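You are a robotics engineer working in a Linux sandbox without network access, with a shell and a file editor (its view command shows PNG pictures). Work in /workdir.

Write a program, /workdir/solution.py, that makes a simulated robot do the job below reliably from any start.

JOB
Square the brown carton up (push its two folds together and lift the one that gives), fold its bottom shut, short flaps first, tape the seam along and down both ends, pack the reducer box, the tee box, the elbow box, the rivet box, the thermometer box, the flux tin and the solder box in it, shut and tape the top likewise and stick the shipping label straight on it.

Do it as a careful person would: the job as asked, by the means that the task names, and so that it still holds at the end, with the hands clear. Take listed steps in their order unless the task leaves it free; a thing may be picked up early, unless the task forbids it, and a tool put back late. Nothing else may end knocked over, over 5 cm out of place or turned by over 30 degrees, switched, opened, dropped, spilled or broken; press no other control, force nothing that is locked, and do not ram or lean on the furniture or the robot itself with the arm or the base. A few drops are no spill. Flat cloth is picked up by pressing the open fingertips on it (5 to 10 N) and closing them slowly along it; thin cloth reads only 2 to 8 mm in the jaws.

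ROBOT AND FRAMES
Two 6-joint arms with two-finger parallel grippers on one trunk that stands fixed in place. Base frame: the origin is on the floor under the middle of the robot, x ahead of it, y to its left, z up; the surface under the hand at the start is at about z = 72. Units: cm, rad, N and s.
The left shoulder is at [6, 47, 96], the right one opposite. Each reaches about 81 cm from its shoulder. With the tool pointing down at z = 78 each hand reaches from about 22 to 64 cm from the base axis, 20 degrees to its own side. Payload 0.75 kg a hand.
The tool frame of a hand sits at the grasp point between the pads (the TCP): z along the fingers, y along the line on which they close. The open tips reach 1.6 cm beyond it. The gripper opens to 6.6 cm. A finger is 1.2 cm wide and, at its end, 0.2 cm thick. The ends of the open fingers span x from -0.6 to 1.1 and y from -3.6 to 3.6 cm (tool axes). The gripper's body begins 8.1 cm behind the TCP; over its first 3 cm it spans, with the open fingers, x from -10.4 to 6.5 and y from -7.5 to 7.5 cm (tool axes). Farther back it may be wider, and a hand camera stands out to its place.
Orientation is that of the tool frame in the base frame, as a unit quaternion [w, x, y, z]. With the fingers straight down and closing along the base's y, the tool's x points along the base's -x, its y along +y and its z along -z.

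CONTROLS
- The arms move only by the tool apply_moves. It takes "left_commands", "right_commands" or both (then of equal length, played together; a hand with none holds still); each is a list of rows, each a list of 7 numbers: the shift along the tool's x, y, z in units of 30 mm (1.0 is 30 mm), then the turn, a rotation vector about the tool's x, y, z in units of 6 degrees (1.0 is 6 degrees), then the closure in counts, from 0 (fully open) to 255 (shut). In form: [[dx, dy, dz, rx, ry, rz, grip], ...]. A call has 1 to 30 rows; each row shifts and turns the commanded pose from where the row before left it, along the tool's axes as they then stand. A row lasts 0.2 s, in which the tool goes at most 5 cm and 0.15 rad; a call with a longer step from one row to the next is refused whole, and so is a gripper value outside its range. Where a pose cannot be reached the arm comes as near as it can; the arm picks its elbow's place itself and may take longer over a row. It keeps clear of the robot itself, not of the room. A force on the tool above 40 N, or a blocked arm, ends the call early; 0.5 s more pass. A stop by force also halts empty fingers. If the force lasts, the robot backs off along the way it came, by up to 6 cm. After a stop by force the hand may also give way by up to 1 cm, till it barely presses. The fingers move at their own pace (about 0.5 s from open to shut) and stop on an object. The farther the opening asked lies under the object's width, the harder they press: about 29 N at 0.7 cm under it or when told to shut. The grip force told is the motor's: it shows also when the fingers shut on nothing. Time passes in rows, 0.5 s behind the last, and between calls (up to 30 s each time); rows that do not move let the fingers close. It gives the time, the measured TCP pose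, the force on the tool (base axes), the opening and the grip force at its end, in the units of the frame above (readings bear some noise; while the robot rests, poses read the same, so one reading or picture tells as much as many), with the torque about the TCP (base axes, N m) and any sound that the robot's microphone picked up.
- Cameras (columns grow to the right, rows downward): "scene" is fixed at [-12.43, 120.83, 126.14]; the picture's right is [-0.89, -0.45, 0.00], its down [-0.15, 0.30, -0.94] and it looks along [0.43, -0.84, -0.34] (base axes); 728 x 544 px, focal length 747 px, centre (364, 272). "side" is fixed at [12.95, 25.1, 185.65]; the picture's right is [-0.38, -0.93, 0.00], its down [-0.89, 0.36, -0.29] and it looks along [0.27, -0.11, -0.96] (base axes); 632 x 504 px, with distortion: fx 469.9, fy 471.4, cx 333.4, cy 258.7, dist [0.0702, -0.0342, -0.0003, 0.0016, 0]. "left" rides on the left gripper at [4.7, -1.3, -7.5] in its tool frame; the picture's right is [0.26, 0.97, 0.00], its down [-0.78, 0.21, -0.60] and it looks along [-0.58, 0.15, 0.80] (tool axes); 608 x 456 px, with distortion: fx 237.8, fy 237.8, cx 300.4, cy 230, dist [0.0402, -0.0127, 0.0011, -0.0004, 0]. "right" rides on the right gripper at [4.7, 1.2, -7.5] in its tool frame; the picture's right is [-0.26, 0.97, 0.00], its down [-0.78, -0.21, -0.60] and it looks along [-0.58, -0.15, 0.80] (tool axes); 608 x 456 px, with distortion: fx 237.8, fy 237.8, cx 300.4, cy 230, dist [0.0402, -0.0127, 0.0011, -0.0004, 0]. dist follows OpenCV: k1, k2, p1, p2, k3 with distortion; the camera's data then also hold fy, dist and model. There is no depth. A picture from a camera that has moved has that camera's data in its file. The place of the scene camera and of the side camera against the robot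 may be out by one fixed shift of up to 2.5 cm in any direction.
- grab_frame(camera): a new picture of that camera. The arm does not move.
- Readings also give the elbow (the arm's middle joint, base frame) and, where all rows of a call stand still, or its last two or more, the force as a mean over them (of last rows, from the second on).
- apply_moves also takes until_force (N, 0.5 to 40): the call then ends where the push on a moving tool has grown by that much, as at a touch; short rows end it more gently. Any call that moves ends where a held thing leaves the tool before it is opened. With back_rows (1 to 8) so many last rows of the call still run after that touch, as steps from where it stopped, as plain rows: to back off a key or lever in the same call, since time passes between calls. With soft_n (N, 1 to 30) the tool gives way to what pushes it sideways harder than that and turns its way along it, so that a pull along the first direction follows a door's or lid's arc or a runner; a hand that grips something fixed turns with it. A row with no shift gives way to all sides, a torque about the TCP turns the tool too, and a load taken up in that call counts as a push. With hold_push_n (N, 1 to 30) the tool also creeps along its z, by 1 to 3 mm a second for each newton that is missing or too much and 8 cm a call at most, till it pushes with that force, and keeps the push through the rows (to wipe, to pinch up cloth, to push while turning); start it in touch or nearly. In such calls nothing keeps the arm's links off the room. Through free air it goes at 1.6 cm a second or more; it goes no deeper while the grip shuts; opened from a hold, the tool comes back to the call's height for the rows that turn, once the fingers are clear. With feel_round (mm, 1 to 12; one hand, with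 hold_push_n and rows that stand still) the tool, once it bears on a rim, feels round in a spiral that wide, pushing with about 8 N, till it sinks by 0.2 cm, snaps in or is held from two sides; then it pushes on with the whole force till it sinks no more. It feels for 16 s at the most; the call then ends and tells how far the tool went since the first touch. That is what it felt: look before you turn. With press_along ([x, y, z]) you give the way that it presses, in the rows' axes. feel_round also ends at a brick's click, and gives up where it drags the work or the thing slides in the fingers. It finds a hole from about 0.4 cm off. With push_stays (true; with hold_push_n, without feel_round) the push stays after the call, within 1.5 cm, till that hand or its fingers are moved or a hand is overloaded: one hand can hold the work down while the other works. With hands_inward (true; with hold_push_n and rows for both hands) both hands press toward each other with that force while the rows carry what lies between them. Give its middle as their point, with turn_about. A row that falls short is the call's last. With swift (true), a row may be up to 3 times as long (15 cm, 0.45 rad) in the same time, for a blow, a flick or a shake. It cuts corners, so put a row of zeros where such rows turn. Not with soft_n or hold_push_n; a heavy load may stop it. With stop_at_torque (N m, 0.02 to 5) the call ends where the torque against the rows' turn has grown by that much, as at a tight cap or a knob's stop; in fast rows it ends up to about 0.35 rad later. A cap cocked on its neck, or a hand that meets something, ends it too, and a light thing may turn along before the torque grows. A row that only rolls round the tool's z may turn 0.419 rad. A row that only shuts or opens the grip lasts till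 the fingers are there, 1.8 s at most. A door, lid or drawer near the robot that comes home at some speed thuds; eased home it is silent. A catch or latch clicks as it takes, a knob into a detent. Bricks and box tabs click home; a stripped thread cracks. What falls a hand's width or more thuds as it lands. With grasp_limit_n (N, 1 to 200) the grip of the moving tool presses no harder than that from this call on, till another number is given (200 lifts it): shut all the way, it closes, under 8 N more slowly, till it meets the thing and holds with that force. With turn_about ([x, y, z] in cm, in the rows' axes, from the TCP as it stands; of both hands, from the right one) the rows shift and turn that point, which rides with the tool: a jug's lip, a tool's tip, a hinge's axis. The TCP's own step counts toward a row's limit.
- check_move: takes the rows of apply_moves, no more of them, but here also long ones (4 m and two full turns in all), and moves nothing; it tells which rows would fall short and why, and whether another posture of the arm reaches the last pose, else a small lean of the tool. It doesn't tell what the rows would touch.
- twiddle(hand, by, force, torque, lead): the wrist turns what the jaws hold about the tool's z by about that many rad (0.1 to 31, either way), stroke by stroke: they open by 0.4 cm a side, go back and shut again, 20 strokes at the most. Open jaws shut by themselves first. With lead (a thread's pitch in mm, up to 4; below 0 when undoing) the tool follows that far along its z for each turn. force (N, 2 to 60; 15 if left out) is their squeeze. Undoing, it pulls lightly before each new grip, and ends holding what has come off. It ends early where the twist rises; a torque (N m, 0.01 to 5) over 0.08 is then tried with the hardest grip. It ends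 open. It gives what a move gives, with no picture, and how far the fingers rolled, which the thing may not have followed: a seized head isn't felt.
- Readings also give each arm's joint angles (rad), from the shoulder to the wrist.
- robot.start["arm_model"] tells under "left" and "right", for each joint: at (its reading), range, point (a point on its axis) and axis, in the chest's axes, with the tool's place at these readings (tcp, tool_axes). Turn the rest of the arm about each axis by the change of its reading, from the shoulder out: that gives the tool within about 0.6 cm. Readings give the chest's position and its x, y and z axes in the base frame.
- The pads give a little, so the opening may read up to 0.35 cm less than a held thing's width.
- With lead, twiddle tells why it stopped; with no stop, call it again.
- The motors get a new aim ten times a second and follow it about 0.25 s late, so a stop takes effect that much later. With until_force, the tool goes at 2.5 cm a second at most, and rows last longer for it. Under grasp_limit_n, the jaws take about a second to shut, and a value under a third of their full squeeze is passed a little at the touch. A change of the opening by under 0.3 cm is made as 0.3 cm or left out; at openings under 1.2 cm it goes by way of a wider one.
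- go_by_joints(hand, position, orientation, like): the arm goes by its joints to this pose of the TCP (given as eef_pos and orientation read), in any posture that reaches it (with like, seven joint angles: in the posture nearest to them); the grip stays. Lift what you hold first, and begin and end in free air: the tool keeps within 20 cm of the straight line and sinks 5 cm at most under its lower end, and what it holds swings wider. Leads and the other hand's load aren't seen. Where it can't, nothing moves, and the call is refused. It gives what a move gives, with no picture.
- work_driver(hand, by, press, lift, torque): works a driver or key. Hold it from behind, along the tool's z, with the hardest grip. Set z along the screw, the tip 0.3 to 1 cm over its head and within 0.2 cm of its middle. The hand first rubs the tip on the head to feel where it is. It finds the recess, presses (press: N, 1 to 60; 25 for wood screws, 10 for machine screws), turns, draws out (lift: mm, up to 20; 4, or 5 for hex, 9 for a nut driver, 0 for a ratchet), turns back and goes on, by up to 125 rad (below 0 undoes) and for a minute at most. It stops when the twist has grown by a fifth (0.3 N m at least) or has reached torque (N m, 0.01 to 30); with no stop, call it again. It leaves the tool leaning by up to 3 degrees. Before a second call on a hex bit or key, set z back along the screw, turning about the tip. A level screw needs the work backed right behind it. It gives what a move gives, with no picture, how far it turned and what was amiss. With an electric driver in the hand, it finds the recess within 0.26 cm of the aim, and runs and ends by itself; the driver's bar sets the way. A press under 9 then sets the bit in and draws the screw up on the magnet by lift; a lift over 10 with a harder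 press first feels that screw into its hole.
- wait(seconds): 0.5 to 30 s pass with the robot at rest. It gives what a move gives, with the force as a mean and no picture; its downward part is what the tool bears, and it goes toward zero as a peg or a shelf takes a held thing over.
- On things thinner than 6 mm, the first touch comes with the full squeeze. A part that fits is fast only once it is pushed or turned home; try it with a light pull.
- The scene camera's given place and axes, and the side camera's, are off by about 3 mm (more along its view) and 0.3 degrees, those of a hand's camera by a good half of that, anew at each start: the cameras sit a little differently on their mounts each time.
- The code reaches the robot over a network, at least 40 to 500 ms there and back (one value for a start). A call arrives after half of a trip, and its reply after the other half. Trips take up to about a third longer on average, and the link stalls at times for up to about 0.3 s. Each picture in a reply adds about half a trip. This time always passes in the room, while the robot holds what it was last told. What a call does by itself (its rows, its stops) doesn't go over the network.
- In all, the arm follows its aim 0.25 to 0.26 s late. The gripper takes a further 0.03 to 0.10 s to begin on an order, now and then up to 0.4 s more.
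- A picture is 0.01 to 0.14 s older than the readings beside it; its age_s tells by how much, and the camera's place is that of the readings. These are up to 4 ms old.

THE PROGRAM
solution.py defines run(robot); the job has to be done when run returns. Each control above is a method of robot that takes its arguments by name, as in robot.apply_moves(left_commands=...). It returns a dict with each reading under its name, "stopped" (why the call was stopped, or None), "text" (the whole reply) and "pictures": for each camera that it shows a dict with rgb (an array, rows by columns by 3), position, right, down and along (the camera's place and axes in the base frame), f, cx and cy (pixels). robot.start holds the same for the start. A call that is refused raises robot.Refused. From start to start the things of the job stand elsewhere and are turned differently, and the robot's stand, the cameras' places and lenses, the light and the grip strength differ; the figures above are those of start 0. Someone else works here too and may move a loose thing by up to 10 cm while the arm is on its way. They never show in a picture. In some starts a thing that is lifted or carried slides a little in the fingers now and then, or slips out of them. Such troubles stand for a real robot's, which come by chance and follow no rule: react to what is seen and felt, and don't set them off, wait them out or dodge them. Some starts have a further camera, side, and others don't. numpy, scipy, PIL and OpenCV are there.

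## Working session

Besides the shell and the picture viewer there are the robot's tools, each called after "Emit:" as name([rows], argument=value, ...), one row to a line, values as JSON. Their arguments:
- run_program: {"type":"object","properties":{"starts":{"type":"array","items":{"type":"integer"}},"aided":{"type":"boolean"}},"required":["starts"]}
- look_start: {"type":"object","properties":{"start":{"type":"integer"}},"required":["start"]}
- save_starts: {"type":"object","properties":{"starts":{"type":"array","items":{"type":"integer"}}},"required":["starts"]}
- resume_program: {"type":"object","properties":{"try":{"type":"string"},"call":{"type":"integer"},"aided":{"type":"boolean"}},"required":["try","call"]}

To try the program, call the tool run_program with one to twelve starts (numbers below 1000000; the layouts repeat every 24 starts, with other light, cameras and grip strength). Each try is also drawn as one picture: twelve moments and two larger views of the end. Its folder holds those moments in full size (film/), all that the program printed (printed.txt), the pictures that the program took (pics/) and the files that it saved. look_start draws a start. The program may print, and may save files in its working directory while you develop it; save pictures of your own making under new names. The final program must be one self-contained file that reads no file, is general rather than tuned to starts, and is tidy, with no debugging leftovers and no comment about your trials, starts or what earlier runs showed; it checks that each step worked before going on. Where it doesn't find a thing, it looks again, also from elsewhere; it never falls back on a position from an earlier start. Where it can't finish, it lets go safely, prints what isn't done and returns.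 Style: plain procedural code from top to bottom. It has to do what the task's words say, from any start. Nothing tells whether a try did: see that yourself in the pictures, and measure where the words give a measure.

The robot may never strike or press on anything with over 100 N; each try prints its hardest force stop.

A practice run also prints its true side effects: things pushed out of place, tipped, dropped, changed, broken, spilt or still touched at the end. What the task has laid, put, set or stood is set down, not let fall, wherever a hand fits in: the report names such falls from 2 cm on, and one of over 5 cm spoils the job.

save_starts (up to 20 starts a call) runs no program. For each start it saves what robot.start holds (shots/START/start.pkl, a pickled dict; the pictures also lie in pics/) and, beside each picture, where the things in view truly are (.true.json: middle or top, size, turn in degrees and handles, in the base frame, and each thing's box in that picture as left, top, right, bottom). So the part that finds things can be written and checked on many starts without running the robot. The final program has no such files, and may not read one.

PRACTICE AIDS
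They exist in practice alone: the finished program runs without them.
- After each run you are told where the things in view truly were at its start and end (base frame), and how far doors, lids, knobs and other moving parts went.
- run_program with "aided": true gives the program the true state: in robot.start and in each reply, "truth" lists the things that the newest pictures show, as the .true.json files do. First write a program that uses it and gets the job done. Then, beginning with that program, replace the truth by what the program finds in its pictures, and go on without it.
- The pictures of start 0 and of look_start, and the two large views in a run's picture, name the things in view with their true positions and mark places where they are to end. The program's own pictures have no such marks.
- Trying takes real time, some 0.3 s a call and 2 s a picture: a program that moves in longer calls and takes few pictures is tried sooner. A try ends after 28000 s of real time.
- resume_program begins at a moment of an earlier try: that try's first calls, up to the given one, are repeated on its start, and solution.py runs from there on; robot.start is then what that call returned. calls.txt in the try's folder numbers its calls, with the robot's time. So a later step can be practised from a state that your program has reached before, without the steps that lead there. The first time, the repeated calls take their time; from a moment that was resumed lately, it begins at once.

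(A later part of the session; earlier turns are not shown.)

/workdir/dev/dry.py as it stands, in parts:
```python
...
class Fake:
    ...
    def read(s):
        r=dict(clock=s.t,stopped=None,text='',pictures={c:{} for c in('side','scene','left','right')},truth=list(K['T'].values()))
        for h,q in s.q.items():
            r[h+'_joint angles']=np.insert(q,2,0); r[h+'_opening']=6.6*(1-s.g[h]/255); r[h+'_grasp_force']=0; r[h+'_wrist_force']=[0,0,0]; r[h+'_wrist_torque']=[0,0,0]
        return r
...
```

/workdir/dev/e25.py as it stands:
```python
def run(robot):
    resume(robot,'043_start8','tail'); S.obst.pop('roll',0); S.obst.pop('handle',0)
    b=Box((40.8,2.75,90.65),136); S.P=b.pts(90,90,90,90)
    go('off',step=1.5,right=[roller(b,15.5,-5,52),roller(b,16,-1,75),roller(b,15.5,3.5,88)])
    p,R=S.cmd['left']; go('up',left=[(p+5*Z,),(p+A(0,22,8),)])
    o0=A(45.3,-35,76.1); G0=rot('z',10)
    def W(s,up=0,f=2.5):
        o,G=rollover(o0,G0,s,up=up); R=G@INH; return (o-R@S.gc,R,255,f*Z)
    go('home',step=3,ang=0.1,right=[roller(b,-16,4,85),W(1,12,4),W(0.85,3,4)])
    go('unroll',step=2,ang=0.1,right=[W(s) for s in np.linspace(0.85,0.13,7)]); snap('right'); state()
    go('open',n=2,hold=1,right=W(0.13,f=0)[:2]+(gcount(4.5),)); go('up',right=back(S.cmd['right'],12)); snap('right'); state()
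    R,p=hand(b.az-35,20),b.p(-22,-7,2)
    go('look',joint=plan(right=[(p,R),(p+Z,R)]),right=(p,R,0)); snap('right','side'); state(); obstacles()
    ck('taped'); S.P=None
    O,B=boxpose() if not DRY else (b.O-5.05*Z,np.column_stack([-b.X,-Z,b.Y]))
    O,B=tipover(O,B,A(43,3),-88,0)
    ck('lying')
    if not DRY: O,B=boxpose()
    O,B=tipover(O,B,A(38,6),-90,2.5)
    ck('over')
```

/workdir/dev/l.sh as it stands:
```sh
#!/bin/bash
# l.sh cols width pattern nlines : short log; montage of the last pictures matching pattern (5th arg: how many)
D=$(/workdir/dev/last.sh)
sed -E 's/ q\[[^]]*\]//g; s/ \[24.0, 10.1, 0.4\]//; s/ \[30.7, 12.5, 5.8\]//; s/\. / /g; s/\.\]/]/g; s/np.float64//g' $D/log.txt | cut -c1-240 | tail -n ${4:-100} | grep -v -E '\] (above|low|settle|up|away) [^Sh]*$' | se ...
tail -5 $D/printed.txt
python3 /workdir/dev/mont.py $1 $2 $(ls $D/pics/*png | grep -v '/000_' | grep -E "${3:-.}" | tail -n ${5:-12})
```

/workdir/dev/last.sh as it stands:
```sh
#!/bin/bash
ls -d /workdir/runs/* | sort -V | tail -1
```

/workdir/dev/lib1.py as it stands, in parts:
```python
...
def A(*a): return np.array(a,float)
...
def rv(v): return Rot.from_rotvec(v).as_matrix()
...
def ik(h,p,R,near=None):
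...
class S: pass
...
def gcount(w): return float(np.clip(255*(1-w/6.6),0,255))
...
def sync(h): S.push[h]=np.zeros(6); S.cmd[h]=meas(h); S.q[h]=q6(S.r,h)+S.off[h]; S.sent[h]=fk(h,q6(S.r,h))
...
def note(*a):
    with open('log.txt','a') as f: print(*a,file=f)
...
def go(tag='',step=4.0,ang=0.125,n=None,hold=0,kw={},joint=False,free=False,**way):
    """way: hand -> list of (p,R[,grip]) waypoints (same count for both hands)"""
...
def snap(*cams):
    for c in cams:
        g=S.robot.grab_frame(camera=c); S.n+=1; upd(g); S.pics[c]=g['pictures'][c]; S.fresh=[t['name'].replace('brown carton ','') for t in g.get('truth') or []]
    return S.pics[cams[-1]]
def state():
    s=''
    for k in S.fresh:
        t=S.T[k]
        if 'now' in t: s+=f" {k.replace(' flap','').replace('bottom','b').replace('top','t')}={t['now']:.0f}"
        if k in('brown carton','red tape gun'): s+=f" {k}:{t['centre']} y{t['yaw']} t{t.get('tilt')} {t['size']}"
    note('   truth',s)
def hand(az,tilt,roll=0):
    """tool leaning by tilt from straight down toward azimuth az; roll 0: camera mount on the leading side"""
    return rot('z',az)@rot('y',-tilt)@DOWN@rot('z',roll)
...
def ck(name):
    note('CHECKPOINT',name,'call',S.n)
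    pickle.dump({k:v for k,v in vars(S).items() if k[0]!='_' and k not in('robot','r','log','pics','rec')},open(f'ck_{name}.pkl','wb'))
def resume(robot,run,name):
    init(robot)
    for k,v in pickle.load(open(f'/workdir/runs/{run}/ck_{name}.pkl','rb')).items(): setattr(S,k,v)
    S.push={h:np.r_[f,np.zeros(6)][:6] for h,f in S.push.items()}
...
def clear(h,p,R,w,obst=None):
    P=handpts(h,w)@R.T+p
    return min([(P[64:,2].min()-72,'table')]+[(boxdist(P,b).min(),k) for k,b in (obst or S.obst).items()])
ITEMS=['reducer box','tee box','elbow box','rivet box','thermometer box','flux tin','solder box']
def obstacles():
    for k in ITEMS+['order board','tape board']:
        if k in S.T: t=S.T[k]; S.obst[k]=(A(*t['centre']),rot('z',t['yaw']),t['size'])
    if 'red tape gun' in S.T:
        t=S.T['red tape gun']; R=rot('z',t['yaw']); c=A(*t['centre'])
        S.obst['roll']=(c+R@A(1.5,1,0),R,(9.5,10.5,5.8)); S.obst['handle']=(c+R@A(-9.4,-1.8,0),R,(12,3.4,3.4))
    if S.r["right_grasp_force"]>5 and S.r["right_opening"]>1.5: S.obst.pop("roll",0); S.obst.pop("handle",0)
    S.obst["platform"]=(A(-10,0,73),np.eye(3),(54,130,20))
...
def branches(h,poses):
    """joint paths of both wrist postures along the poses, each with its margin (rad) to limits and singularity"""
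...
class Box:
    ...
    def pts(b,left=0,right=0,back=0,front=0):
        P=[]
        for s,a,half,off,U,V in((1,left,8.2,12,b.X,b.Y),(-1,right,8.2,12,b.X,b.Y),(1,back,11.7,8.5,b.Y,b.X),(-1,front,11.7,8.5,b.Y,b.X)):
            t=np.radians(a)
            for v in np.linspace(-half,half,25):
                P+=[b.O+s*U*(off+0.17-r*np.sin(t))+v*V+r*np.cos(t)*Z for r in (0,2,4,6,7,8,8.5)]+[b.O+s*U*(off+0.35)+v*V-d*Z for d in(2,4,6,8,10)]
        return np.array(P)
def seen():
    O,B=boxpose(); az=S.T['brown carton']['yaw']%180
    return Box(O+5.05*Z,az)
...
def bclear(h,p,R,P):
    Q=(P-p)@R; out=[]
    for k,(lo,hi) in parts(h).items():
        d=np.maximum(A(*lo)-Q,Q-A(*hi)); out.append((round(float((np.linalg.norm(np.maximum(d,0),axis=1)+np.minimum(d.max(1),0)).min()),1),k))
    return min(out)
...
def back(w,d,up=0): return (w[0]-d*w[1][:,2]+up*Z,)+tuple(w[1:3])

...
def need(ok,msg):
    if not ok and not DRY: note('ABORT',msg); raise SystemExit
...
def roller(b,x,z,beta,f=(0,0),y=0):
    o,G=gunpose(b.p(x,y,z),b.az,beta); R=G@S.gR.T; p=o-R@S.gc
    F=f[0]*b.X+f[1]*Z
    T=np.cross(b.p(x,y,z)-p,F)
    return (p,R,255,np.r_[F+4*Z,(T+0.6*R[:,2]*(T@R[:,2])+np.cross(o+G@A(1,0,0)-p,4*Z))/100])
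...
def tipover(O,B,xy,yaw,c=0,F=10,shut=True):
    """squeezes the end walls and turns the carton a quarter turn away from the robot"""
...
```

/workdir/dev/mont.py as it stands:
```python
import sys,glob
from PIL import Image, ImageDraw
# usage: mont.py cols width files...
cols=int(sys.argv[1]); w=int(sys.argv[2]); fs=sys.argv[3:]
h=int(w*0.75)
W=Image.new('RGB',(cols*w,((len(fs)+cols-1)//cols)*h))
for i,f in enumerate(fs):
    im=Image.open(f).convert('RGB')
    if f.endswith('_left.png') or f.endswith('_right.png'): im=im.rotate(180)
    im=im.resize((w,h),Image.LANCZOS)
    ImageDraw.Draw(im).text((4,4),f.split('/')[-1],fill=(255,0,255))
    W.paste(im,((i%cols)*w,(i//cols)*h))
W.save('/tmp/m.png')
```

```bash
cd /workdir
python3 - <<'E'
s=open('/workdir/dev/e25.py').read()
s=s.replace("S.P=b.pts(90,90,90,90)\n","S.P=b.pts(90,90,90,90); S.n=204; sync('right')\n",1)
s=s.replace("go('off',step=1.5,right=[roller(b,15.5,-5,52),roller(b,16,-1,75),roller(b,15.5,3.5,88)])","need(go('off',step=1.5,right=[roller(b,15.8,-5,90),roller(b,15.5,3.5,90)]),'off')")
open('/workdir/dev/e25.py','w').write(s)
E
cat dev/lib1.py dev/e25.py > solution.py
```

```text
(no output)
```

Emit:
resume_program(try="043_start8", call=204, aided=true)

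```text
start 8: the program ran to its end; ended at 436 s after 35 calls; force stops 0; side effects: none; picture: runs/049_start8/film.png
truly, at the start (base frame, cm): brown carton middle [45.4, 2.7, 72.2], turned -90.0 degrees; reducer box middle [32.1, 45.3, 75.2], turned 9.0 degrees; brown carton inside top [41.0, 2.7, 80.8], turned -90.0 degrees; tee box middle [42.4, 46.7, 74.8], turned 4.0 degrees; elbow box middle [33.1, 37.6, 74.6], turned 8.0 degrees; rivet box middle [43.5, 39.0, 74.5], turned 11.0 degrees; thermometer box middle [34.2, 29.9, 74.7], turned 5.0 degrees; flux tin middle [44.5, 31.2, 74.6], turned 7.0 degrees; solder box middle [35.2, 22.1, 75.0], turned 10.0 degrees; shipping label middle [54.9, -49.4, 80.7], turned -80.0 degrees; brown carton front bottom flap middle [36.1, 2.7, 72.2], turned to 0.0 degrees (shut 90.0, open 0.0); brown carton left bottom flap middle [36.4, 6.2, 72.9], turned to 0.0 degrees (shut 90.0, open 0.0); brown carton back bottom flap middle [36.1, -14.3, 73.2], turned to 0.0 degrees (shut 90.0, open 0.0); brown carton left wall middle [45.4, 6.2, 72.9], turned to 2.0 degrees (shut 90.0, open 0.0); order board middle [38.8, 34.4, 72.6], turned 7.0 degrees; brown carton back wall middle [45.5, -14.3, 73.2], turned to 178.0 degrees (shut 90.0, open 0.0)
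truly, at the end (base frame, cm): brown carton middle [46.1, 5.9, 77.6], turned -91.0 degrees; reducer box middle [32.1, 45.5, 75.2], turned 9.0 degrees; brown carton inside top [37.4, 6.2, 73.2], turned -91.0 degrees; tee box middle [42.5, 46.8, 74.8], turned 4.0 degrees; elbow box middle [33.1, 37.7, 74.6], turned 8.0 degrees; rivet box middle [43.4, 39.0, 74.5], turned 11.0 degrees; thermometer box middle [34.1, 30.0, 74.7], turned 5.0 degrees; flux tin middle [44.4, 31.3, 74.6], turned 7.0 degrees; solder box middle [35.0, 22.7, 75.0], turned 16.0 degrees; shipping label middle [54.9, -49.4, 80.7], turned -81.0 degrees; brown carton right top flap middle [37.3, -6.8, 86.2], turned to 0.0 degrees (shut 90.0, open 0.0); brown carton left top flap middle [37.5, 17.6, 87.1], turned to 0.0 degrees (shut 90.0, open 0.0); brown carton left wall middle [37.5, 17.9, 78.1], turned to 87.7 degrees (shut 90.0, open 0.0); brown carton right wall middle [37.2, -6.5, 77.2], turned to 87.7 degrees (shut 90.0, open 0.0); brown carton left bottom flap middle [37.6, 13.7, 73.2], turned to 89.9 degrees (shut 90.0, open 0.0); order board middle [38.8, 34.5, 72.6], turned 7.0 degrees
truly, parts that move: brown carton front bottom flap turns from 90 (shut) to 0 (open) degrees: 0 at the start, 0 to 90.2 on the way, 90.2 at the end; brown carton left bottom flap turns from 90 (shut) to 0 (open) degrees: 0 at the start, 0 to 90 on the way, 89.9 at the end; brown carton back bottom flap turns from 90 (shut) to 0 (open) degrees: 0 at the start, 0 to 90.3 on the way, 90.1 at the end; brown carton left wall turns from 90 (shut) to 0 (open) degrees: 2 at the start, 2 to 87.7 on the way, 87.7 at the end; brown carton back wall turns from 90 (shut) to 0 (open) degrees: 178 at the start, 92.3 to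 178 on the way, 92.3 at the end; brown carton right bottom flap turns from 90 (shut) to 0 (open) degrees: 90 at the start, 89.9 to 90 on the way, 89.9 at the end; brown carton right wall turns from 90 (shut) to 0 (open) degrees: 87.7 at the start, 87.7 to 87.7 on the way, 87.7 at the end; brown carton right top flap turns from 90 (shut) to 0 (open) degrees: 0 at the start, 0 to 0 on the way, 0 at the end
```

```bash
cd /workdir; dev/l.sh 3 600 . 50 9
```

```text
[205 361] off r p[35 10.9 113.9] d[2.1 -1.3 -0.2] a5 F[0 4 -7] o2.2
[207 367] home r p[50.7 -5.9 115.1] d[0 0 0] a0 F[4 4 -5] o2.2 SHORT an: row 8 (row 8: the arm can't take that pose from this posture; short by 1.8 cm and 0.017 rad)
[208 374] unroll r p[43 -35.2 85 ] d[0.9 0.9 1.4] a3 F[5 -1 -5] o2.2
[209 377] unroll r p[41.2 -37.2 77.9] d[1.3 1.1 1.3] a4 F[4 1 -4] o2.2
   truth  C:[34.4, -3.0, 85.6] y-44.0 t90 gun:[47.1, -34.6, 78.3] y13.0 t11 back b=90 left b=90
[211 379] open r p[41.2 -37.2 77.8] d[1.2 1.1 1.3] a4 F[2 0 -2] o4.5
   truth  C:[34.4, -3.0, 85.6] y-44.0 t90 gun:[46.9, -33.7, 76.1] y11.0 t0 back b=90 left b=90
   plan right [(0.57), (0.19)]
[214 386] hop r p[50.8 -17.7 91.6] d[-0.9 -0.2 -1 ] a2 F[-6 -2 -0] o4.5
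[215 387] look r p[51.2 -17.6 92.1] d[-0.6 -0 -0.5] a1 F[-1 -1 -2] o6.6
   truth  C:[34.4, -3.0, 85.6] y-44.0 t90 right wall=88 right b=90 gun:[46.9, -33.7, 76.1] y11.0 t0 front b=90
CHECKPOINT taped call 217
   plan left [(0.36), (-2.21)]
   plan right [(0.25), (-0.56)]
[218 392] hop l p[28.4 14.9 93 ] d[0.1 0.4 -1 ] a2 F[1 -6 -3] o3.0
[219 397] hop r p[52.1 -8.9 92.6] d[-0.5 0.2 -1.4] a2 F[-4 -1 0] o6.6
[222 403] in l p[30 12.3 86.1] d[-0.4 -0.1 0.1] a2 F[-9 11 3] o3.0 r p[49.9 -6.6 85.2] d[-0.5 0.4 -0.8] a1 F[11 -5 -4] o3.0
[223 407] carry l p[41.3 16.8 89.7] d[-0.6 -0.2 0.1] a1 F[-7 11 0] o3.0 r p[42.5 -10.4 89.7] d[-0.4 0.5 0.1] a1 F[-5 -12 1] o3.0
   truth  C:[35.9, 3.7, 95.9] y-87.0 t137 left wall=88 right wall=88 left b=90 right b=90
[225 411] carry l p[42.7 16.6 81.7] d[-0.2 -0.3 0.6] a1 F[-6 12 5] o3.0 r p[43.9 -10.4 81.2] d[-0 0.5 0 ] a1 F[-7 -13 4] o3.0
   truth  C:[43.0, 3.6, 89.7] y-85.0 t179 left wall=88 right wall=88 left b=90 right b=90 front b=90
[227 413] out l p[42.3 20.1 80.7] d[-0.5 0.6 -0.4] a1 F[7 -2 -5] o3.0 r p[43.8 -13.7 80.6] d[-0.2 -0.2 -0.5] a1 F[8 3 -5] o3.0
   truth  C:[42.5, 3.6, 89.5] y-86.0 t180 right wall=88 left wall=88 right b=90 front b=90 front t=1
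CHECKPOINT lying call 229
   plan left [(0.45), (-1.63)]
   plan right [(0.35), (-1.87)]
[232 424] in l p[38.5 16.9 81.3] d[-0.1 -0.1 0.1] a0 F[-3 12 4] o3.0 r p[40.2 -10.4 81.4] d[-0.3 0.4 0.2] a1 F[-5 -15 7] o2.9
[233 428] carry l p[37 19.1 85.8] d[-0.3 -0.2 -0.1] a1 F[-4 8 1] o3.0 r p[36.6 -8.2 85.9] d[-0.7 0.5 0 ] a1 F[-5 -10 2] o3.0
   truth  C:[45.0, 5.7, 89.1] y-91.0 t135 right wall=88 left wall=88 right b=90 left b=90 front b=90
[235 432] carry l p[38.4 19.5 81 ] d[-0 -0.5 0.4] a2 F[-5 7 6] o3.0 r p[38.8 -7.8 81.3] d[0.4 0.1 0.7] a2 F[-6 -16 8] o3.1
   truth  C:[46.4, 6.2, 77.4] y-90.0 t88 left wall=88 right wall=88 right b=90 front b=90
[237 434] out l p[37.9 22.8 80.1] d[-0.5 0.3 -0.5] a1 F[4 -1 -4] o3.0 r p[38.2 -10.6 80.1] d[-0.2 -0.2 -0.5] a1 F[6 3 -5] o3.0
   truth  C:[46.1, 5.9, 77.6] y-91.0 t90 left wall=88 right wall=88 left b=90
CHECKPOINT over call 239
```

```bash
cd /workdir; D=$(dev/last.sh); ls $D/pics/*png | tail -12; python3 dev/mont.py 3 600 $(ls $D/pics/*png | tail -10 | sed -n '1,4p;9,10p')
```

```text
/workdir/runs/049_start8/pics/254_scene.png
/workdir/runs/049_start8/pics/261_right.png
/workdir/runs/049_start8/pics/264_right.png
/workdir/runs/049_start8/pics/267_right.png
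/workdir/runs/049_start8/pics/268_side.png
/workdir/runs/049_start8/pics/276_scene.png
/workdir/runs/049_start8/pics/278_scene.png
/workdir/runs/049_start8/pics/281_side.png
/workdir/runs/049_start8/pics/286_scene.png
/workdir/runs/049_start8/pics/288_scene.png
/workdir/runs/049_start8/pics/291_side.png
```

View /tmp/m.png

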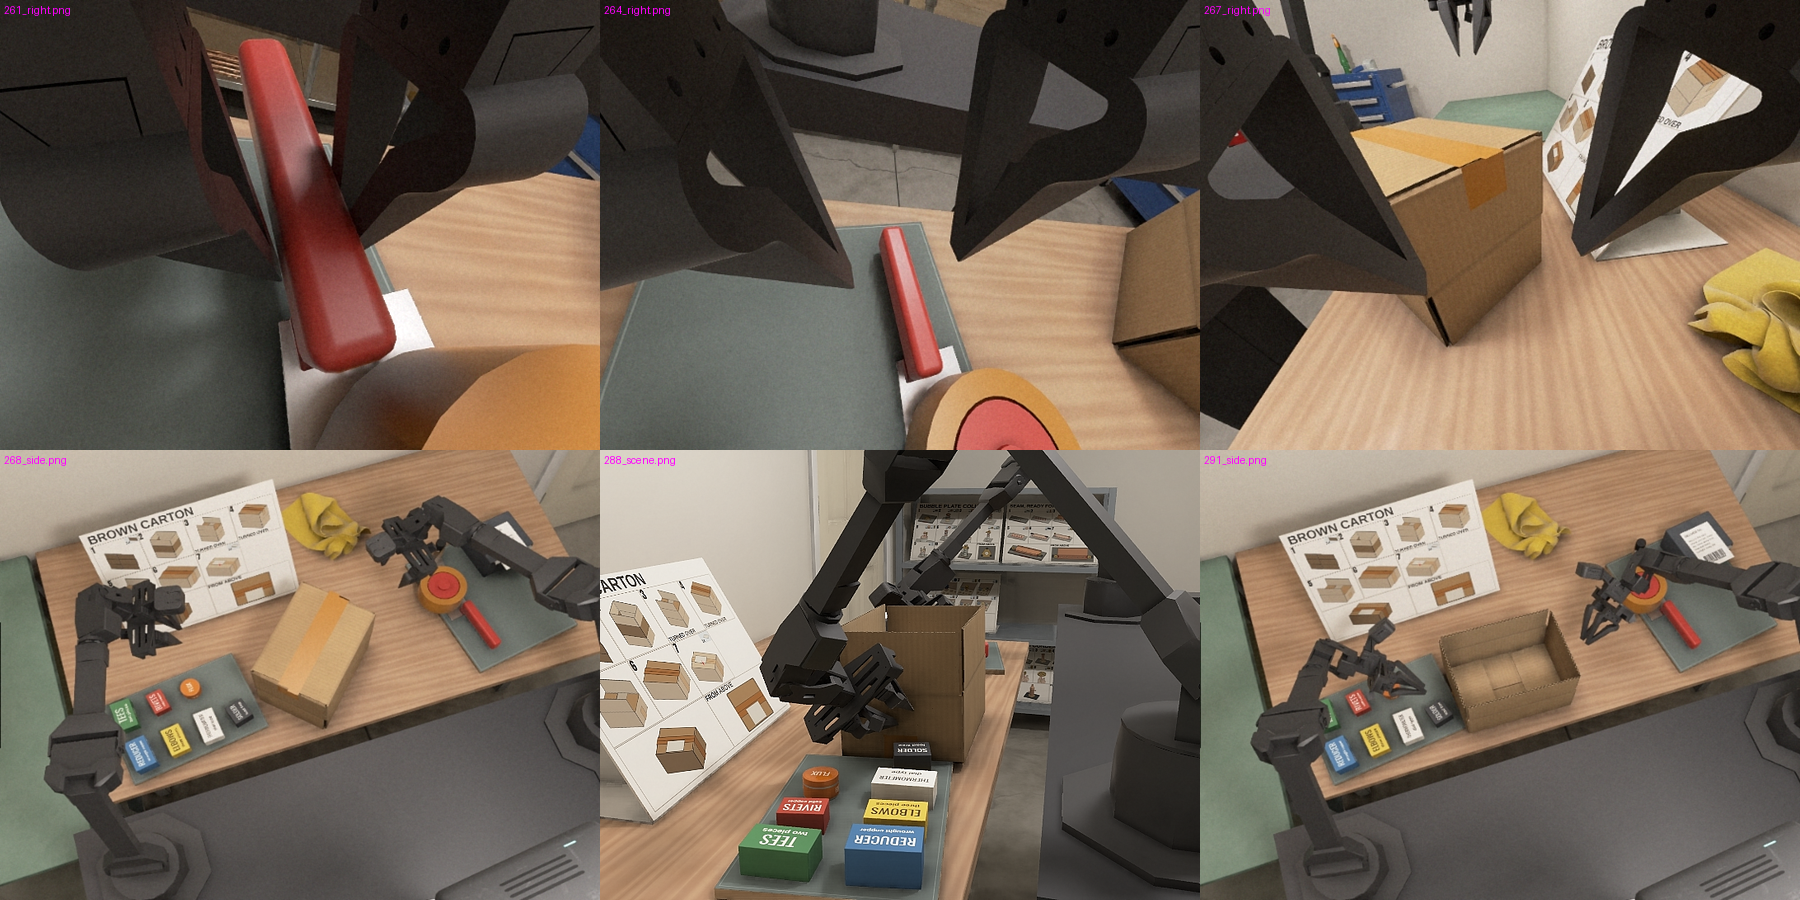

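```bash
cd /workdir
cat >> dev/lib1.py <<'E'
SLOTS={'reducer box':(-8.1,1),'tee box':(8.2,-1),'elbow box':(8.4,1),'rivet box':(-9.1,-1),'thermometer box':(0.3,1),'flux tin':(-3.6,-1),'solder box':(1.6,-1)}
def packplan(b,c,yaw,size,x,side):
    l,w,h=size; best=None; floor=b.O[2]-9.75; phi=np.radians(20)
    T=rv(np.cross(b.Y,Z)*phi*side)
    for m in(1,-1):
        th=np.interp(m*x,[-9,-4,0,4,9],[-28,-5,12,22,34])
        for turn in(0,180):
            Rp=hand(yaw+turn,np.clip(th,-22,27)); pp=c+(h/2-1.1)*Z-0.7*Rp[:,2]; inh=Rp.T@(c-pp)
            R=T@hand(b.az+90-90*m,th); cc=b.p(x,side*3.6,0); cc[2]=floor+h/2*np.cos(phi)+w/2*np.sin(phi); p=cc-R@inh
            g=gcount(min(6.6,w+2))
            down=[(p+dz*Z+dy*side*b.Y+dx*np.sign(x)*b.X*(abs(x)>6),R) for dz,dy,dx in((20.5,-1,-1.5),(15,-0.2,-1.2),(11.5,0.7,-1),(9,0.7,-1),(6.5,-0.4,-1),(4,-0.3,-0.8),(1,0,0),(0,0,0))]
            P=[(pp+9*Z,Rp),(pp,Rp),(pp+21*Z,Rp)]+down
            for mg,Q in branches('left',P):
                if Q is None: continue
                sc=min(mg,0.4)+0.3*min(Q[:,2].min(),1.2)-0.03*np.abs(Q[0]-S.q['left']).sum()-0.3*(Q[0][4]*S.q['left'][4]<0)+0.1*min(2,clear('left',pp,Rp,6.6)[0])+0.2*min(1,bclear('left',p,R,S.P)[0])
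                if best is None or sc>best[0]: best=(sc,Q[0],P,g,(m,turn,round(mg,2),Q[:,2].min().round(2),bclear('left',p,R,S.P)))
    note('   plan',best[4])
    return best[1:4]
E
cat > dev/e29.py <<'E'
def run(robot):
    resume(robot,'049_start8','over'); obstacles(); note(S.T['inside'])
    p,R=S.cmd['right']; go('away',right=(p+A(-5,-12,10),)); p,R=S.cmd['left']; go('up',left=(p+A(0,6,8),))
    for k in ITEMS:
        snap('side'); state(); b=seen(); S.P=b.pts(); t=S.T[k]; S.obst.pop(k)
        q,P,g=packplan(b,A(*t['centre']),t['yaw'],t['size'],*SLOTS[k])
        go('above',joint={'left':q},free=True,left=P[0]+(g,)); go('low',free=True,step=2,left=back(P[1],0,3)); go('low',step=1.5,left=P[1])
        go('shut',n=2,hold=2,left=(None,None,255))
        need(go('lift',free=True,left=P[2:4]),'lift')
        need(go('down',step=1.5,left=P[4:]),'down'); snap('left'); state(); note('   ',k,{a:S.T[k].get(a) for a in('centre','yaw','tilt')})
        go('open',n=2,hold=1,left=(None,None,gcount(t['size'][1]+1.5)))
        need(go('up',step=2.5,left=P[-3:2:-1]),'up'); snap('left'); note('   ',k,{a:S.T[k].get(a) for a in('centre','yaw','tilt')})
    go('away',left=(A(35,35,105),hand(-40,10))); snap('side'); state()
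    ck('packed')
E
cat dev/lib1.py dev/e29.py > solution.py; python3 dev/dry.py 049_start8 over; grep inside /tmp/dry/log.txt
```

```text
HOP left
plan (1, 0, (0.4), (1.3), (1.0, 'rail'))
plan (-1, 0, (-0.0), (0.68), (0.7, 'rail'))
limit left [ 0.88  0.82  0.68 -0.04  2.18 -0.79]
plan (-1, 0, (0.35), (1.12), (0.6, 'rail'))
plan (1, 0, (0.25), (1.03), (0.7, 'rail'))
plan (-1, 0, (0.49), (1.41), (1.2, 'rail'))
plan (-1, 0, (0.34), (1.07), (0.6, 'rail'))
plan (-1, 180, (0.36), (0.96), (1.1, 'rail'))
BOXCLEAR low left (-1.3, 'rail', 1)
BOXCLEAR low left (-1.0, 'rail', 0)
BOXCLEAR shut left (-0.6, 'rail', 0)
BOXCLEAR lift left (-1.0, 'rail', 0)
CHECKPOINT packed call 321
time 152
{'name': 'brown carton inside', 'top': [37.4, 6.2, 73.2], 'size': [22.8, 15.8], 'yaw': -91.0}
```

```bash
cd /workdir; python3 - <<'E'
s=open('/workdir/dev/lib1.py').read()
s=s.replace("for turn in(0,180):","for turn in((0,90,180,270) if l<5 else (0,180)):").replace("+0.2*min(1,bclear('left',p,R,S.P)[0])","+0.2*min(1,bclear('left',p,R,S.P)[0])+0.3*min(1.5,bclear('left',pp,Rp,S.P)[0])").replace("[-28,-5,12,22,34]","[-25,-5,12,22,33]")
open('/workdir/dev/lib1.py','w').write(s)
E
cat dev/lib1.py dev/e29.py > solution.py; python3 dev/dry.py 049_start8 over
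```

```text
HOP left
plan (1, 0, (0.39), (1.25), (0.9, 'cube'))
plan (-1, 0, (0.05), (0.74), (0.6, 'cube'))
plan (-1, 0, (0.38), (1.17), (0.6, 'rail'))
plan (1, 0, (0.23), (0.95), (0.5, 'cube'))
BOXCLEAR down left (0.3, 'cube', 15)
plan (-1, 0, (0.49), (1.41), (1.2, 'rail'))
plan (-1, 270, (0.34), (1.07), (0.6, 'rail'))
plan (-1, 0, (0.36), (0.96), (1.1, 'rail'))
BOXCLEAR low left (-1.3, 'rail', 1)
BOXCLEAR low left (-1.3, 'rail', 1)
BOXCLEAR shut left (-0.5, 'rail', 0)
BOXCLEAR lift left (-1.0, 'rail', 0)
CHECKPOINT packed call 321
time 152
```

Emit:
resume_program(try="049_start8", call=239, aided=true)

```text
start 8: the program ran to its end; ended at 484 s after 21 calls; force stops 1, the hardest at 43 N; side effects: order tees is still touched; carton back top is still touched; picture: runs/050_start8/film.png
truly, at the start (base frame, cm): brown carton middle [45.4, 2.7, 72.2], turned -90.0 degrees; reducer box middle [32.1, 45.3, 75.2], turned 9.0 degrees; brown carton inside top [41.0, 2.7, 80.8], turned -90.0 degrees; tee box middle [42.4, 46.7, 74.8], turned 4.0 degrees; elbow box middle [33.1, 37.6, 74.6], turned 8.0 degrees; rivet box middle [43.5, 39.0, 74.5], turned 11.0 degrees; thermometer box middle [34.2, 29.9, 74.7], turned 5.0 degrees; flux tin middle [44.5, 31.2, 74.6], turned 7.0 degrees; solder box middle [35.2, 22.1, 75.0], turned 10.0 degrees; shipping label middle [54.9, -49.4, 80.7], turned -80.0 degrees; brown carton front bottom flap middle [36.1, 2.7, 72.2], turned to 0.0 degrees (shut 90.0, open 0.0); brown carton left bottom flap middle [36.4, 6.2, 72.9], turned to 0.0 degrees (shut 90.0, open 0.0); brown carton back bottom flap middle [36.1, -14.3, 73.2], turned to 0.0 degrees (shut 90.0, open 0.0); brown carton left wall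 middle [45.4, 6.2, 72.9], turned to 2.0 degrees (shut 90.0, open 0.0); order board middle [38.8, 34.4, 72.6], turned 7.0 degrees; brown carton back wall middle [45.5, -14.3, 73.2], turned to 178.0 degrees (shut 90.0, open 0.0)
truly, at the end (base frame, cm): brown carton middle [40.7, 16.4, 78.7], turned -27.0 degrees; reducer box middle [41.0, 13.0, 75.8], turned 148.0 degrees; brown carton inside top [36.8, 9.0, 73.5], turned -27.0 degrees; tee box middle [34.8, 13.0, 79.0], turned -91.0 degrees; elbow box middle [33.0, 38.1, 74.6], turned 12.0 degrees; rivet box middle [43.4, 39.1, 74.5], turned 11.0 degrees; thermometer box middle [33.4, 33.8, 74.7], turned 12.0 degrees; flux tin middle [44.4, 31.4, 74.6], turned 7.0 degrees; solder box middle [34.2, 29.4, 75.0], turned 15.0 degrees; shipping label middle [54.9, -49.4, 80.7], turned -81.0 degrees; brown carton front bottom flap middle [38.8, 12.9, 73.3], turned to 90.1 degrees (shut 90.0, open 0.0); brown carton left bottom flap middle [30.2, 12.7, 73.4], turned to 89.8 degrees (shut 90.0, open 0.0); brown carton left wall middle [26.1, 14.2, 78.0], turned to 87.7 degrees (shut 90.0, open 0.0); brown carton front top flap middle [40.3, 15.7, 88.1], turned to -0.2 degrees (shut 90.0, open 0.0); brown carton back bottom flap middle [35.4, 4.9, 72.6], turned to 90.1 degrees (shut 90.0, open 0.0); brown carton back top flap middle [34.7, 3.4, 84.9], turned to 57.4 degrees (shut 90.0, open 0.0)
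truly, parts that move: brown carton front bottom flap turns from 90 (shut) to 0 (open) degrees: 0 at the start, 0 to 90.2 on the way, 90.1 at the end; brown carton left bottom flap turns from 90 (shut) to 0 (open) degrees: 0 at the start, 0 to 90 on the way, 89.8 at the end; brown carton back bottom flap turns from 90 (shut) to 0 (open) degrees: 0 at the start, 0 to 90.3 on the way, 90.1 at the end; brown carton left wall turns from 90 (shut) to 0 (open) degrees: 2 at the start, 2 to 87.7 on the way, 87.7 at the end; brown carton back wall turns from 90 (shut) to 0 (open) degrees: 178 at the start, 92.3 to 178 on the way, 92.3 at the end; brown carton right bottom flap turns from 90 (shut) to 0 (open) degrees: 90 at the start, 89.9 to 90 on the way, 89.9 at the end; brown carton right wall turns from 90 (shut) to 0 (open) degrees: 87.7 at the start, 87.7 to 87.7 on the way, 87.7 at the end; brown carton left top flap turns from 90 (shut) to 0 (open) degrees: 0 at the start, -0.1 to 0 on the way, -0.1 at the end
```

```bash
cd /workdir; dev/l.sh 4 450 . 120 8 | grep -v -E 'plan|shut|\] open' | sed -E 's/ (left|right) wall=88//g; s/ (left|right) b=90//g' | cut -c1-130
```

```text
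{'name': 'C inside', 'top': [37.4, 6.2, 73.2], 'size': [22.8, 15.8], 'yaw': -91.0}
   truth  C:[46.3, 6.1, 77.6] y-90.0 t90 front t=1
[243 443] hop l p[33.1 45.5 85.5] d[0.7 -0.1 -0.2] a1 F[0 -1 2] o3.0
[248 454] lift l p[39.3 -0.6 97.2] d[-0.4 -0.1 -0.8] a1 F[-4 7 -1] o4.4
[249 458] down l p[41 -1.9 77.5] d[0.3 0.1 -0 ] a0 F[-3 6 3] o4.4
   truth  C:[46.3, 6.1, 77.6] y-90.0 t90 front b=90 back b=90 front t=1
    reducer box {'centre': [41.2, -1.6, 76.2], 'yaw': 90.0, 'tilt': 20}
    reducer box {'centre': [41.6, -1.7, 74.9], 'yaw': 93.0, 'tilt': 2}
   truth  C:[46.3, 6.1, 77.6] y-90.0 t90 front t=1
[259 480] lift l p[35.3 12 96.4] d[-0.1 -0.2 -0.3] a1 F[-5 6 -2] o4.3
[260 484] down l p[35.3 13.1 79.6] d[0 0 0] a0 F[-0 3 5] o4.3 STOP row 17 (left hand):  43 N (t
ABORT down
```

```bash
cd /workdir; D=$(dev/last.sh); ls $D/film $D/pics/*png | tr '\n' ' '; grep -E "^\[25[3-9]|^\[260" $D/log.txt | cut -c1-130; python3 dev/mont.py 3 600 $(ls $D/pics/*png | tail -4) $D/film/10* $D/film/11*
```

```text
/workdir/runs/050_start8/pics/294_side.png /workdir/runs/050_start8/pics/297_side.png /workdir/runs/050_start8/pics/306_left.png /workdir/runs/050_start8/pics/309_left.png /workdir/runs/050_start8/pics/310_side.png  /workdir/runs/050_start8/film: 00_357s.png 01_377s.png 02_377s.png 03_397s.png 04_397s.png 05_420s.png 06_420s.png 07_443s.png 08_443s.png 09_470s.png 10_470s.png 11_484s.png [255 470] above l p[43. 47.1 85.2] d[0.2 0.3 0.2] a1 F[0. -0. 1.] o6.4 q[0. 0.5 1.7 -0. 1.4 0. ]
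[256 471] low l p[42.7 46.9 78.9] d[-0.1 0.1 -0. ] a0 F[2. 0. 3.] o6.4 q[0. 0.6 1.7 -0. 1.2 0. ]
[257 472] low l p[42.5 46.9 75.7] d[-0.2 0.1 -0.3] a1 F[-6. -0. 2.] o6.4 q[0. 0.7 1.7 -0. 1.2 0. ]
[258 474] shut l p[42.6 46.9 75.6] d[-0.2 0.1 -0.3] a1 F[-5. 1. 4.] o4.3 q[0. 0.7 1.7 -0. 1.2 0. ]
[259 480] lift l p[35.3 12. 96.4] d[-0.1 -0.2 -0.3] a1 F[-5. 6. -2.] o4.3 q[0.9 0.8 0.7 -0.1 2.1 -0.8]
[260 484] down l p[35.3 13.1 79.6] d[0. 0. 0.] a0 F[-0. 3. 5.] o4.3 q[0.9 0.9 1.1 -0.1 1.6 -0.9] STOP row 17 (left hand): the forc
```

View /tmp/m.png

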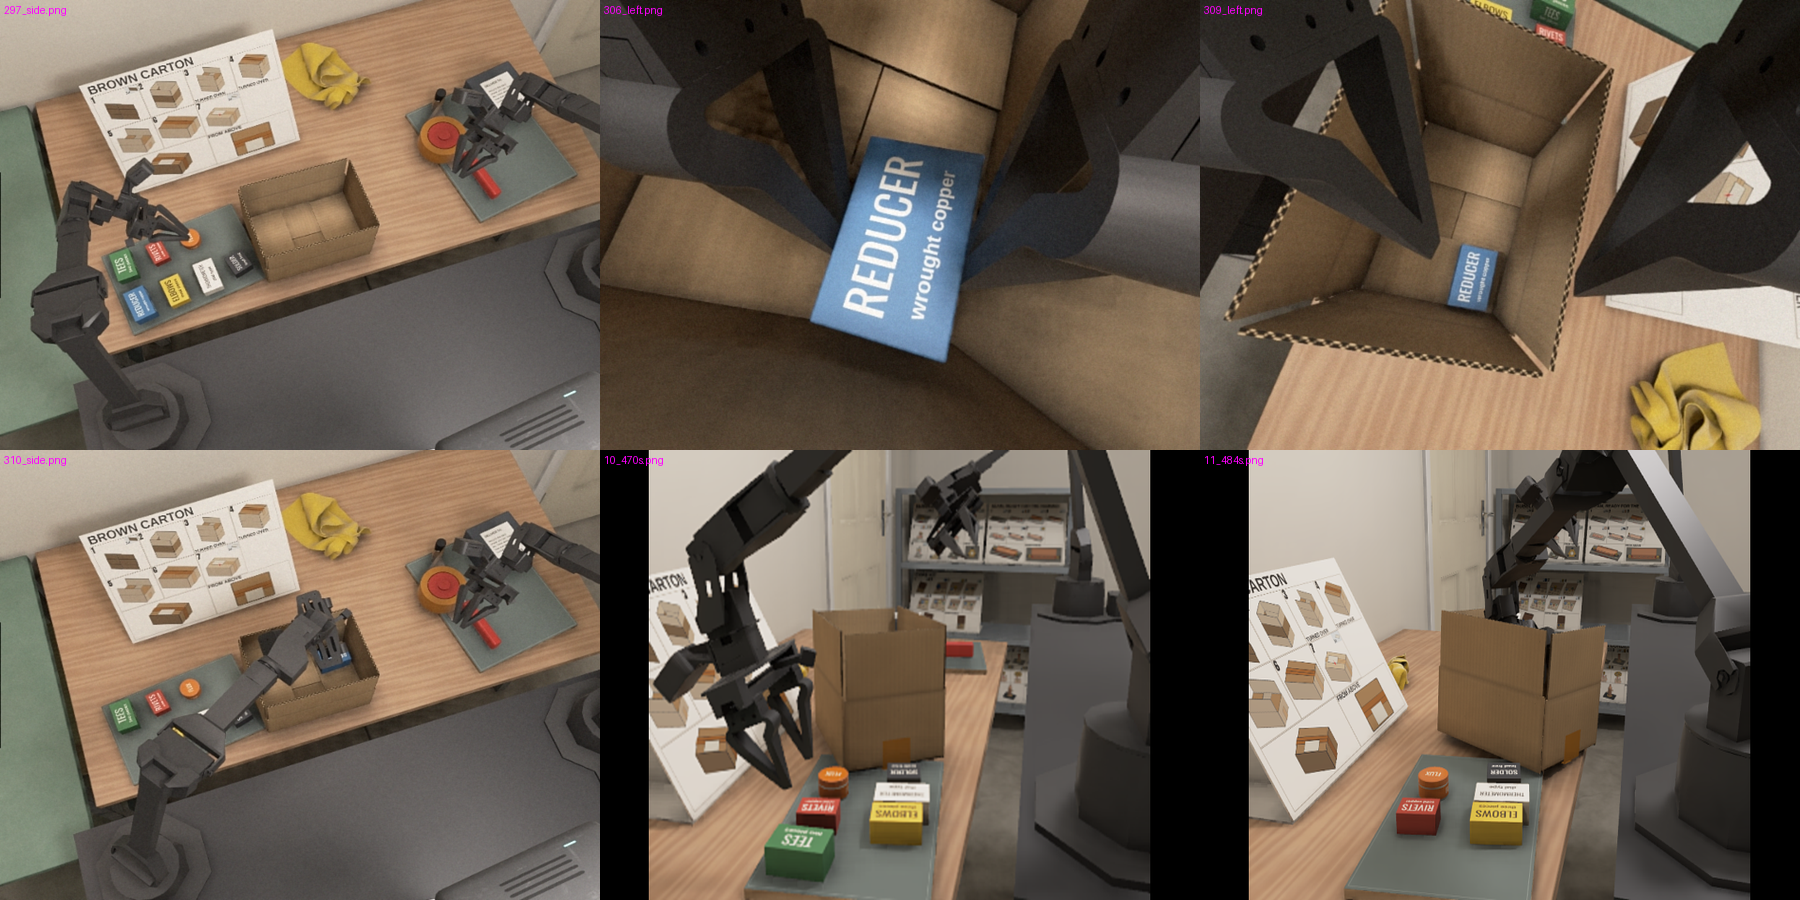

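```bash
cd /workdir; python3 - <<'E'
s=open('/workdir/dev/e29.py').read()
s=s.replace("go('above',joint={'left':q},free=True,left=P[0]+(g,));","go('above',joint={'left':ik('left',*P[2],q)},free=True,left=P[2]+(g,));")
s=s.replace("go('low',free=True,step=2,left=back(P[1],0,3))","go('low',free=True,left=back(P[1],0,4.5))")
s=s.replace("p,R=S.cmd['right']; go('away'","b=seen(); p,R=S.cmd['right']; go('away'")
open('/workdir/dev/e29.py','w').write(s)
E
cat dev/lib1.py dev/e29.py > solution.py; python3 dev/dry.py 049_start8 over | tail -3
```

```text
BOXCLEAR lift left (-1.0, 'rail', 0)
CHECKPOINT packed call 321
time 154
```

Emit:
resume_program(try="049_start8", call=239, aided=true)

```text
start 8: the program ran to its end; ended at 535 s after 43 calls; force stops 1, the hardest at 40 N; side effects: order rivets is still touched; carton front top is still touched; picture: runs/051_start8/film.png
truly, at the start (base frame, cm): brown carton middle [45.4, 2.7, 72.2], turned -90.0 degrees; reducer box middle [32.1, 45.3, 75.2], turned 9.0 degrees; brown carton inside top [41.0, 2.7, 80.8], turned -90.0 degrees; tee box middle [42.4, 46.7, 74.8], turned 4.0 degrees; elbow box middle [33.1, 37.6, 74.6], turned 8.0 degrees; rivet box middle [43.5, 39.0, 74.5], turned 11.0 degrees; thermometer box middle [34.2, 29.9, 74.7], turned 5.0 degrees; flux tin middle [44.5, 31.2, 74.6], turned 7.0 degrees; solder box middle [35.2, 22.1, 75.0], turned 10.0 degrees; shipping label middle [54.9, -49.4, 80.7], turned -80.0 degrees; brown carton front bottom flap middle [36.1, 2.7, 72.2], turned to 0.0 degrees (shut 90.0, open 0.0); brown carton left bottom flap middle [36.4, 6.2, 72.9], turned to 0.0 degrees (shut 90.0, open 0.0); brown carton back bottom flap middle [36.1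, -14.3, 73.2], turned to 0.0 degrees (shut 90.0, open 0.0); brown carton left wall middle [45.4, 6.2, 72.9], turned to 2.0 degrees (shut 90.0, open 0.0); order board middle [38.8, 34.4, 72.6], turned 7.0 degrees; brown carton back wall middle [45.5, -14.3, 73.2], turned to 178.0 degrees (shut 90.0, open 0.0)
truly, at the end (base frame, cm): brown carton middle [46.1, 5.1, 77.2], turned -89.0 degrees; reducer box middle [41.7, -2.8, 74.7], turned 94.0 degrees; brown carton inside top [37.4, 4.9, 72.8], turned -89.0 degrees; tee box middle [32.7, 12.2, 74.3], turned -93.0 degrees; elbow box middle [40.9, 13.1, 74.1], turned -87.0 degrees; rivet box middle [36.5, -3.0, 82.1], turned 96.0 degrees; thermometer box middle [34.1, 30.0, 74.7], turned 5.0 degrees; flux tin middle [44.4, 31.3, 74.6], turned 7.0 degrees; solder box middle [35.0, 22.7, 75.0], turned 16.0 degrees; shipping label middle [54.9, -49.4, 80.7], turned -81.0 degrees; brown carton right top flap middle [37.8, -7.6, 86.2], turned to 0.0 degrees (shut 90.0, open 0.0); brown carton right wall middle [37.7, -7.6, 77.2], turned to 87.7 degrees (shut 90.0, open 0.0); brown carton right bottom flap middle [37.5, -3.3, 72.5], turned to 89.8 degrees (shut 90.0, open 0.0); brown carton back top flap middle [30.0, 4.1, 86.4], turned to 16.2 degrees (shut 90.0, open 0.0); brown carton back wall middle [28.8, 4.0, 77.2], turned to 92.3 degrees (shut 90.0, open 0.0); brown carton back bottom flap middle [33.1, 4.2, 72.2], turned to 90.0 degrees (shut 90.0, open 0.0)
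truly, parts that move: brown carton front bottom flap turns from 90 (shut) to 0 (open) degrees: 0 at the start, 0 to 90.1 on the way, 90.1 at the end; brown carton left bottom flap turns from 90 (shut) to 0 (open) degrees: 0 at the start, 0 to 89.9 on the way, 89.8 at the end; brown carton back bottom flap turns from 90 (shut) to 0 (open) degrees: 0 at the start, 0 to 90.1 on the way, 90 at the end; brown carton left wall turns from 90 (shut) to 0 (open) degrees: 2 at the start, 2 to 87.7 on the way, 87.7 at the end; brown carton back wall turns from 90 (shut) to 0 (open) degrees: 178 at the start, 92.3 to 178 on the way, 92.3 at the end; brown carton right top flap turns from 90 (shut) to 0 (open) degrees: 0 at the start, 0 to 0 on the way, 0 at the end; brown carton left top flap turns from 90 (shut) to 0 (open) degrees: 0 at the start, 0 to 0 on the way, 0 at the end; brown carton right wall turns from 90 (shut) to 0 (open) degrees: 87.7 at the start, 87.7 to 87.7 on the way, 87.7 at the end
```

```bash
cd /workdir; dev/l.sh 4 450 'left|side' 120 8 | grep -v -E 'plan|shut|\] open|lift' | sed -E 's/ (left|right) wall=88//g; s/ (left|right|front|back) b=90//g' | cut -c1-130
```

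```text
{'name': 'C inside', 'top': [37.4, 6.2, 73.2], 'size': [22.8, 15.8], 'yaw': -91.0}
   truth  C:[46.3, 6.1, 77.6] y-90.0 t90 front t=1
[243 444] hop l p[33.1 45.5 97.1] d[0.7 -0.1 -0.7] a0 F[5 -0 -0] o3.0
[249 459] down l p[41 -1.9 77.3] d[0.2 0.1 -0.3] a0 F[-3 5 2] o4.4
   truth  C:[46.3, 6.1, 77.6] y-90.0 t90 front t=1
    reducer box {'centre': [41.2, -1.7, 76.1], 'yaw': 90.0, 'tilt': 20}
    reducer box {'centre': [41.6, -1.8, 74.9], 'yaw': 92.0, 'tilt': 2}
   truth  C:[46.3, 6.1, 77.6] y-90.0 t90 front t=1
[260 484] down l p[34.6 13.6 76.5] d[0.2 -0.1 0.3] a1 F[-1 1 6] o4.3
   truth  C:[46.3, 6.1, 77.6] y-90.0 t89
    tee box {'centre': [34.1, 13.8, 75.7], 'yaw': -90.0, 'tilt': 19}
    tee box {'centre': [33.8, 13.8, 75.0], 'yaw': -93.0, 'tilt': 2}
   truth  C:[46.3, 6.1, 77.6] y-90.0 t90 front t=1
[271 510] down l p[41 13.9 76.1] d[0.2 -0 0.3] a1 F[-2 4 9] o4.1
   truth  C:[46.4, 6.1, 77.5] y-90.0 t89
    elbow box {'centre': [41.0, 13.9, 75.4], 'yaw': -92.0, 'tilt': 20}
    elbow box {'centre': [41.2, 13.9, 74.8], 'yaw': -88.0, 'tilt': 2}
   truth  C:[46.1, 6.1, 77.6] y-90.0 t90 front t=1
   BOXCLEAR down left (0.3, 'cube', 15)
[282 534] down l p[37 -3.2 82.9] d[0 0 0] a0 F[2 -6 2] o3.5 STOP row 17 (left hand):  40 N (t
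ABORT down
```

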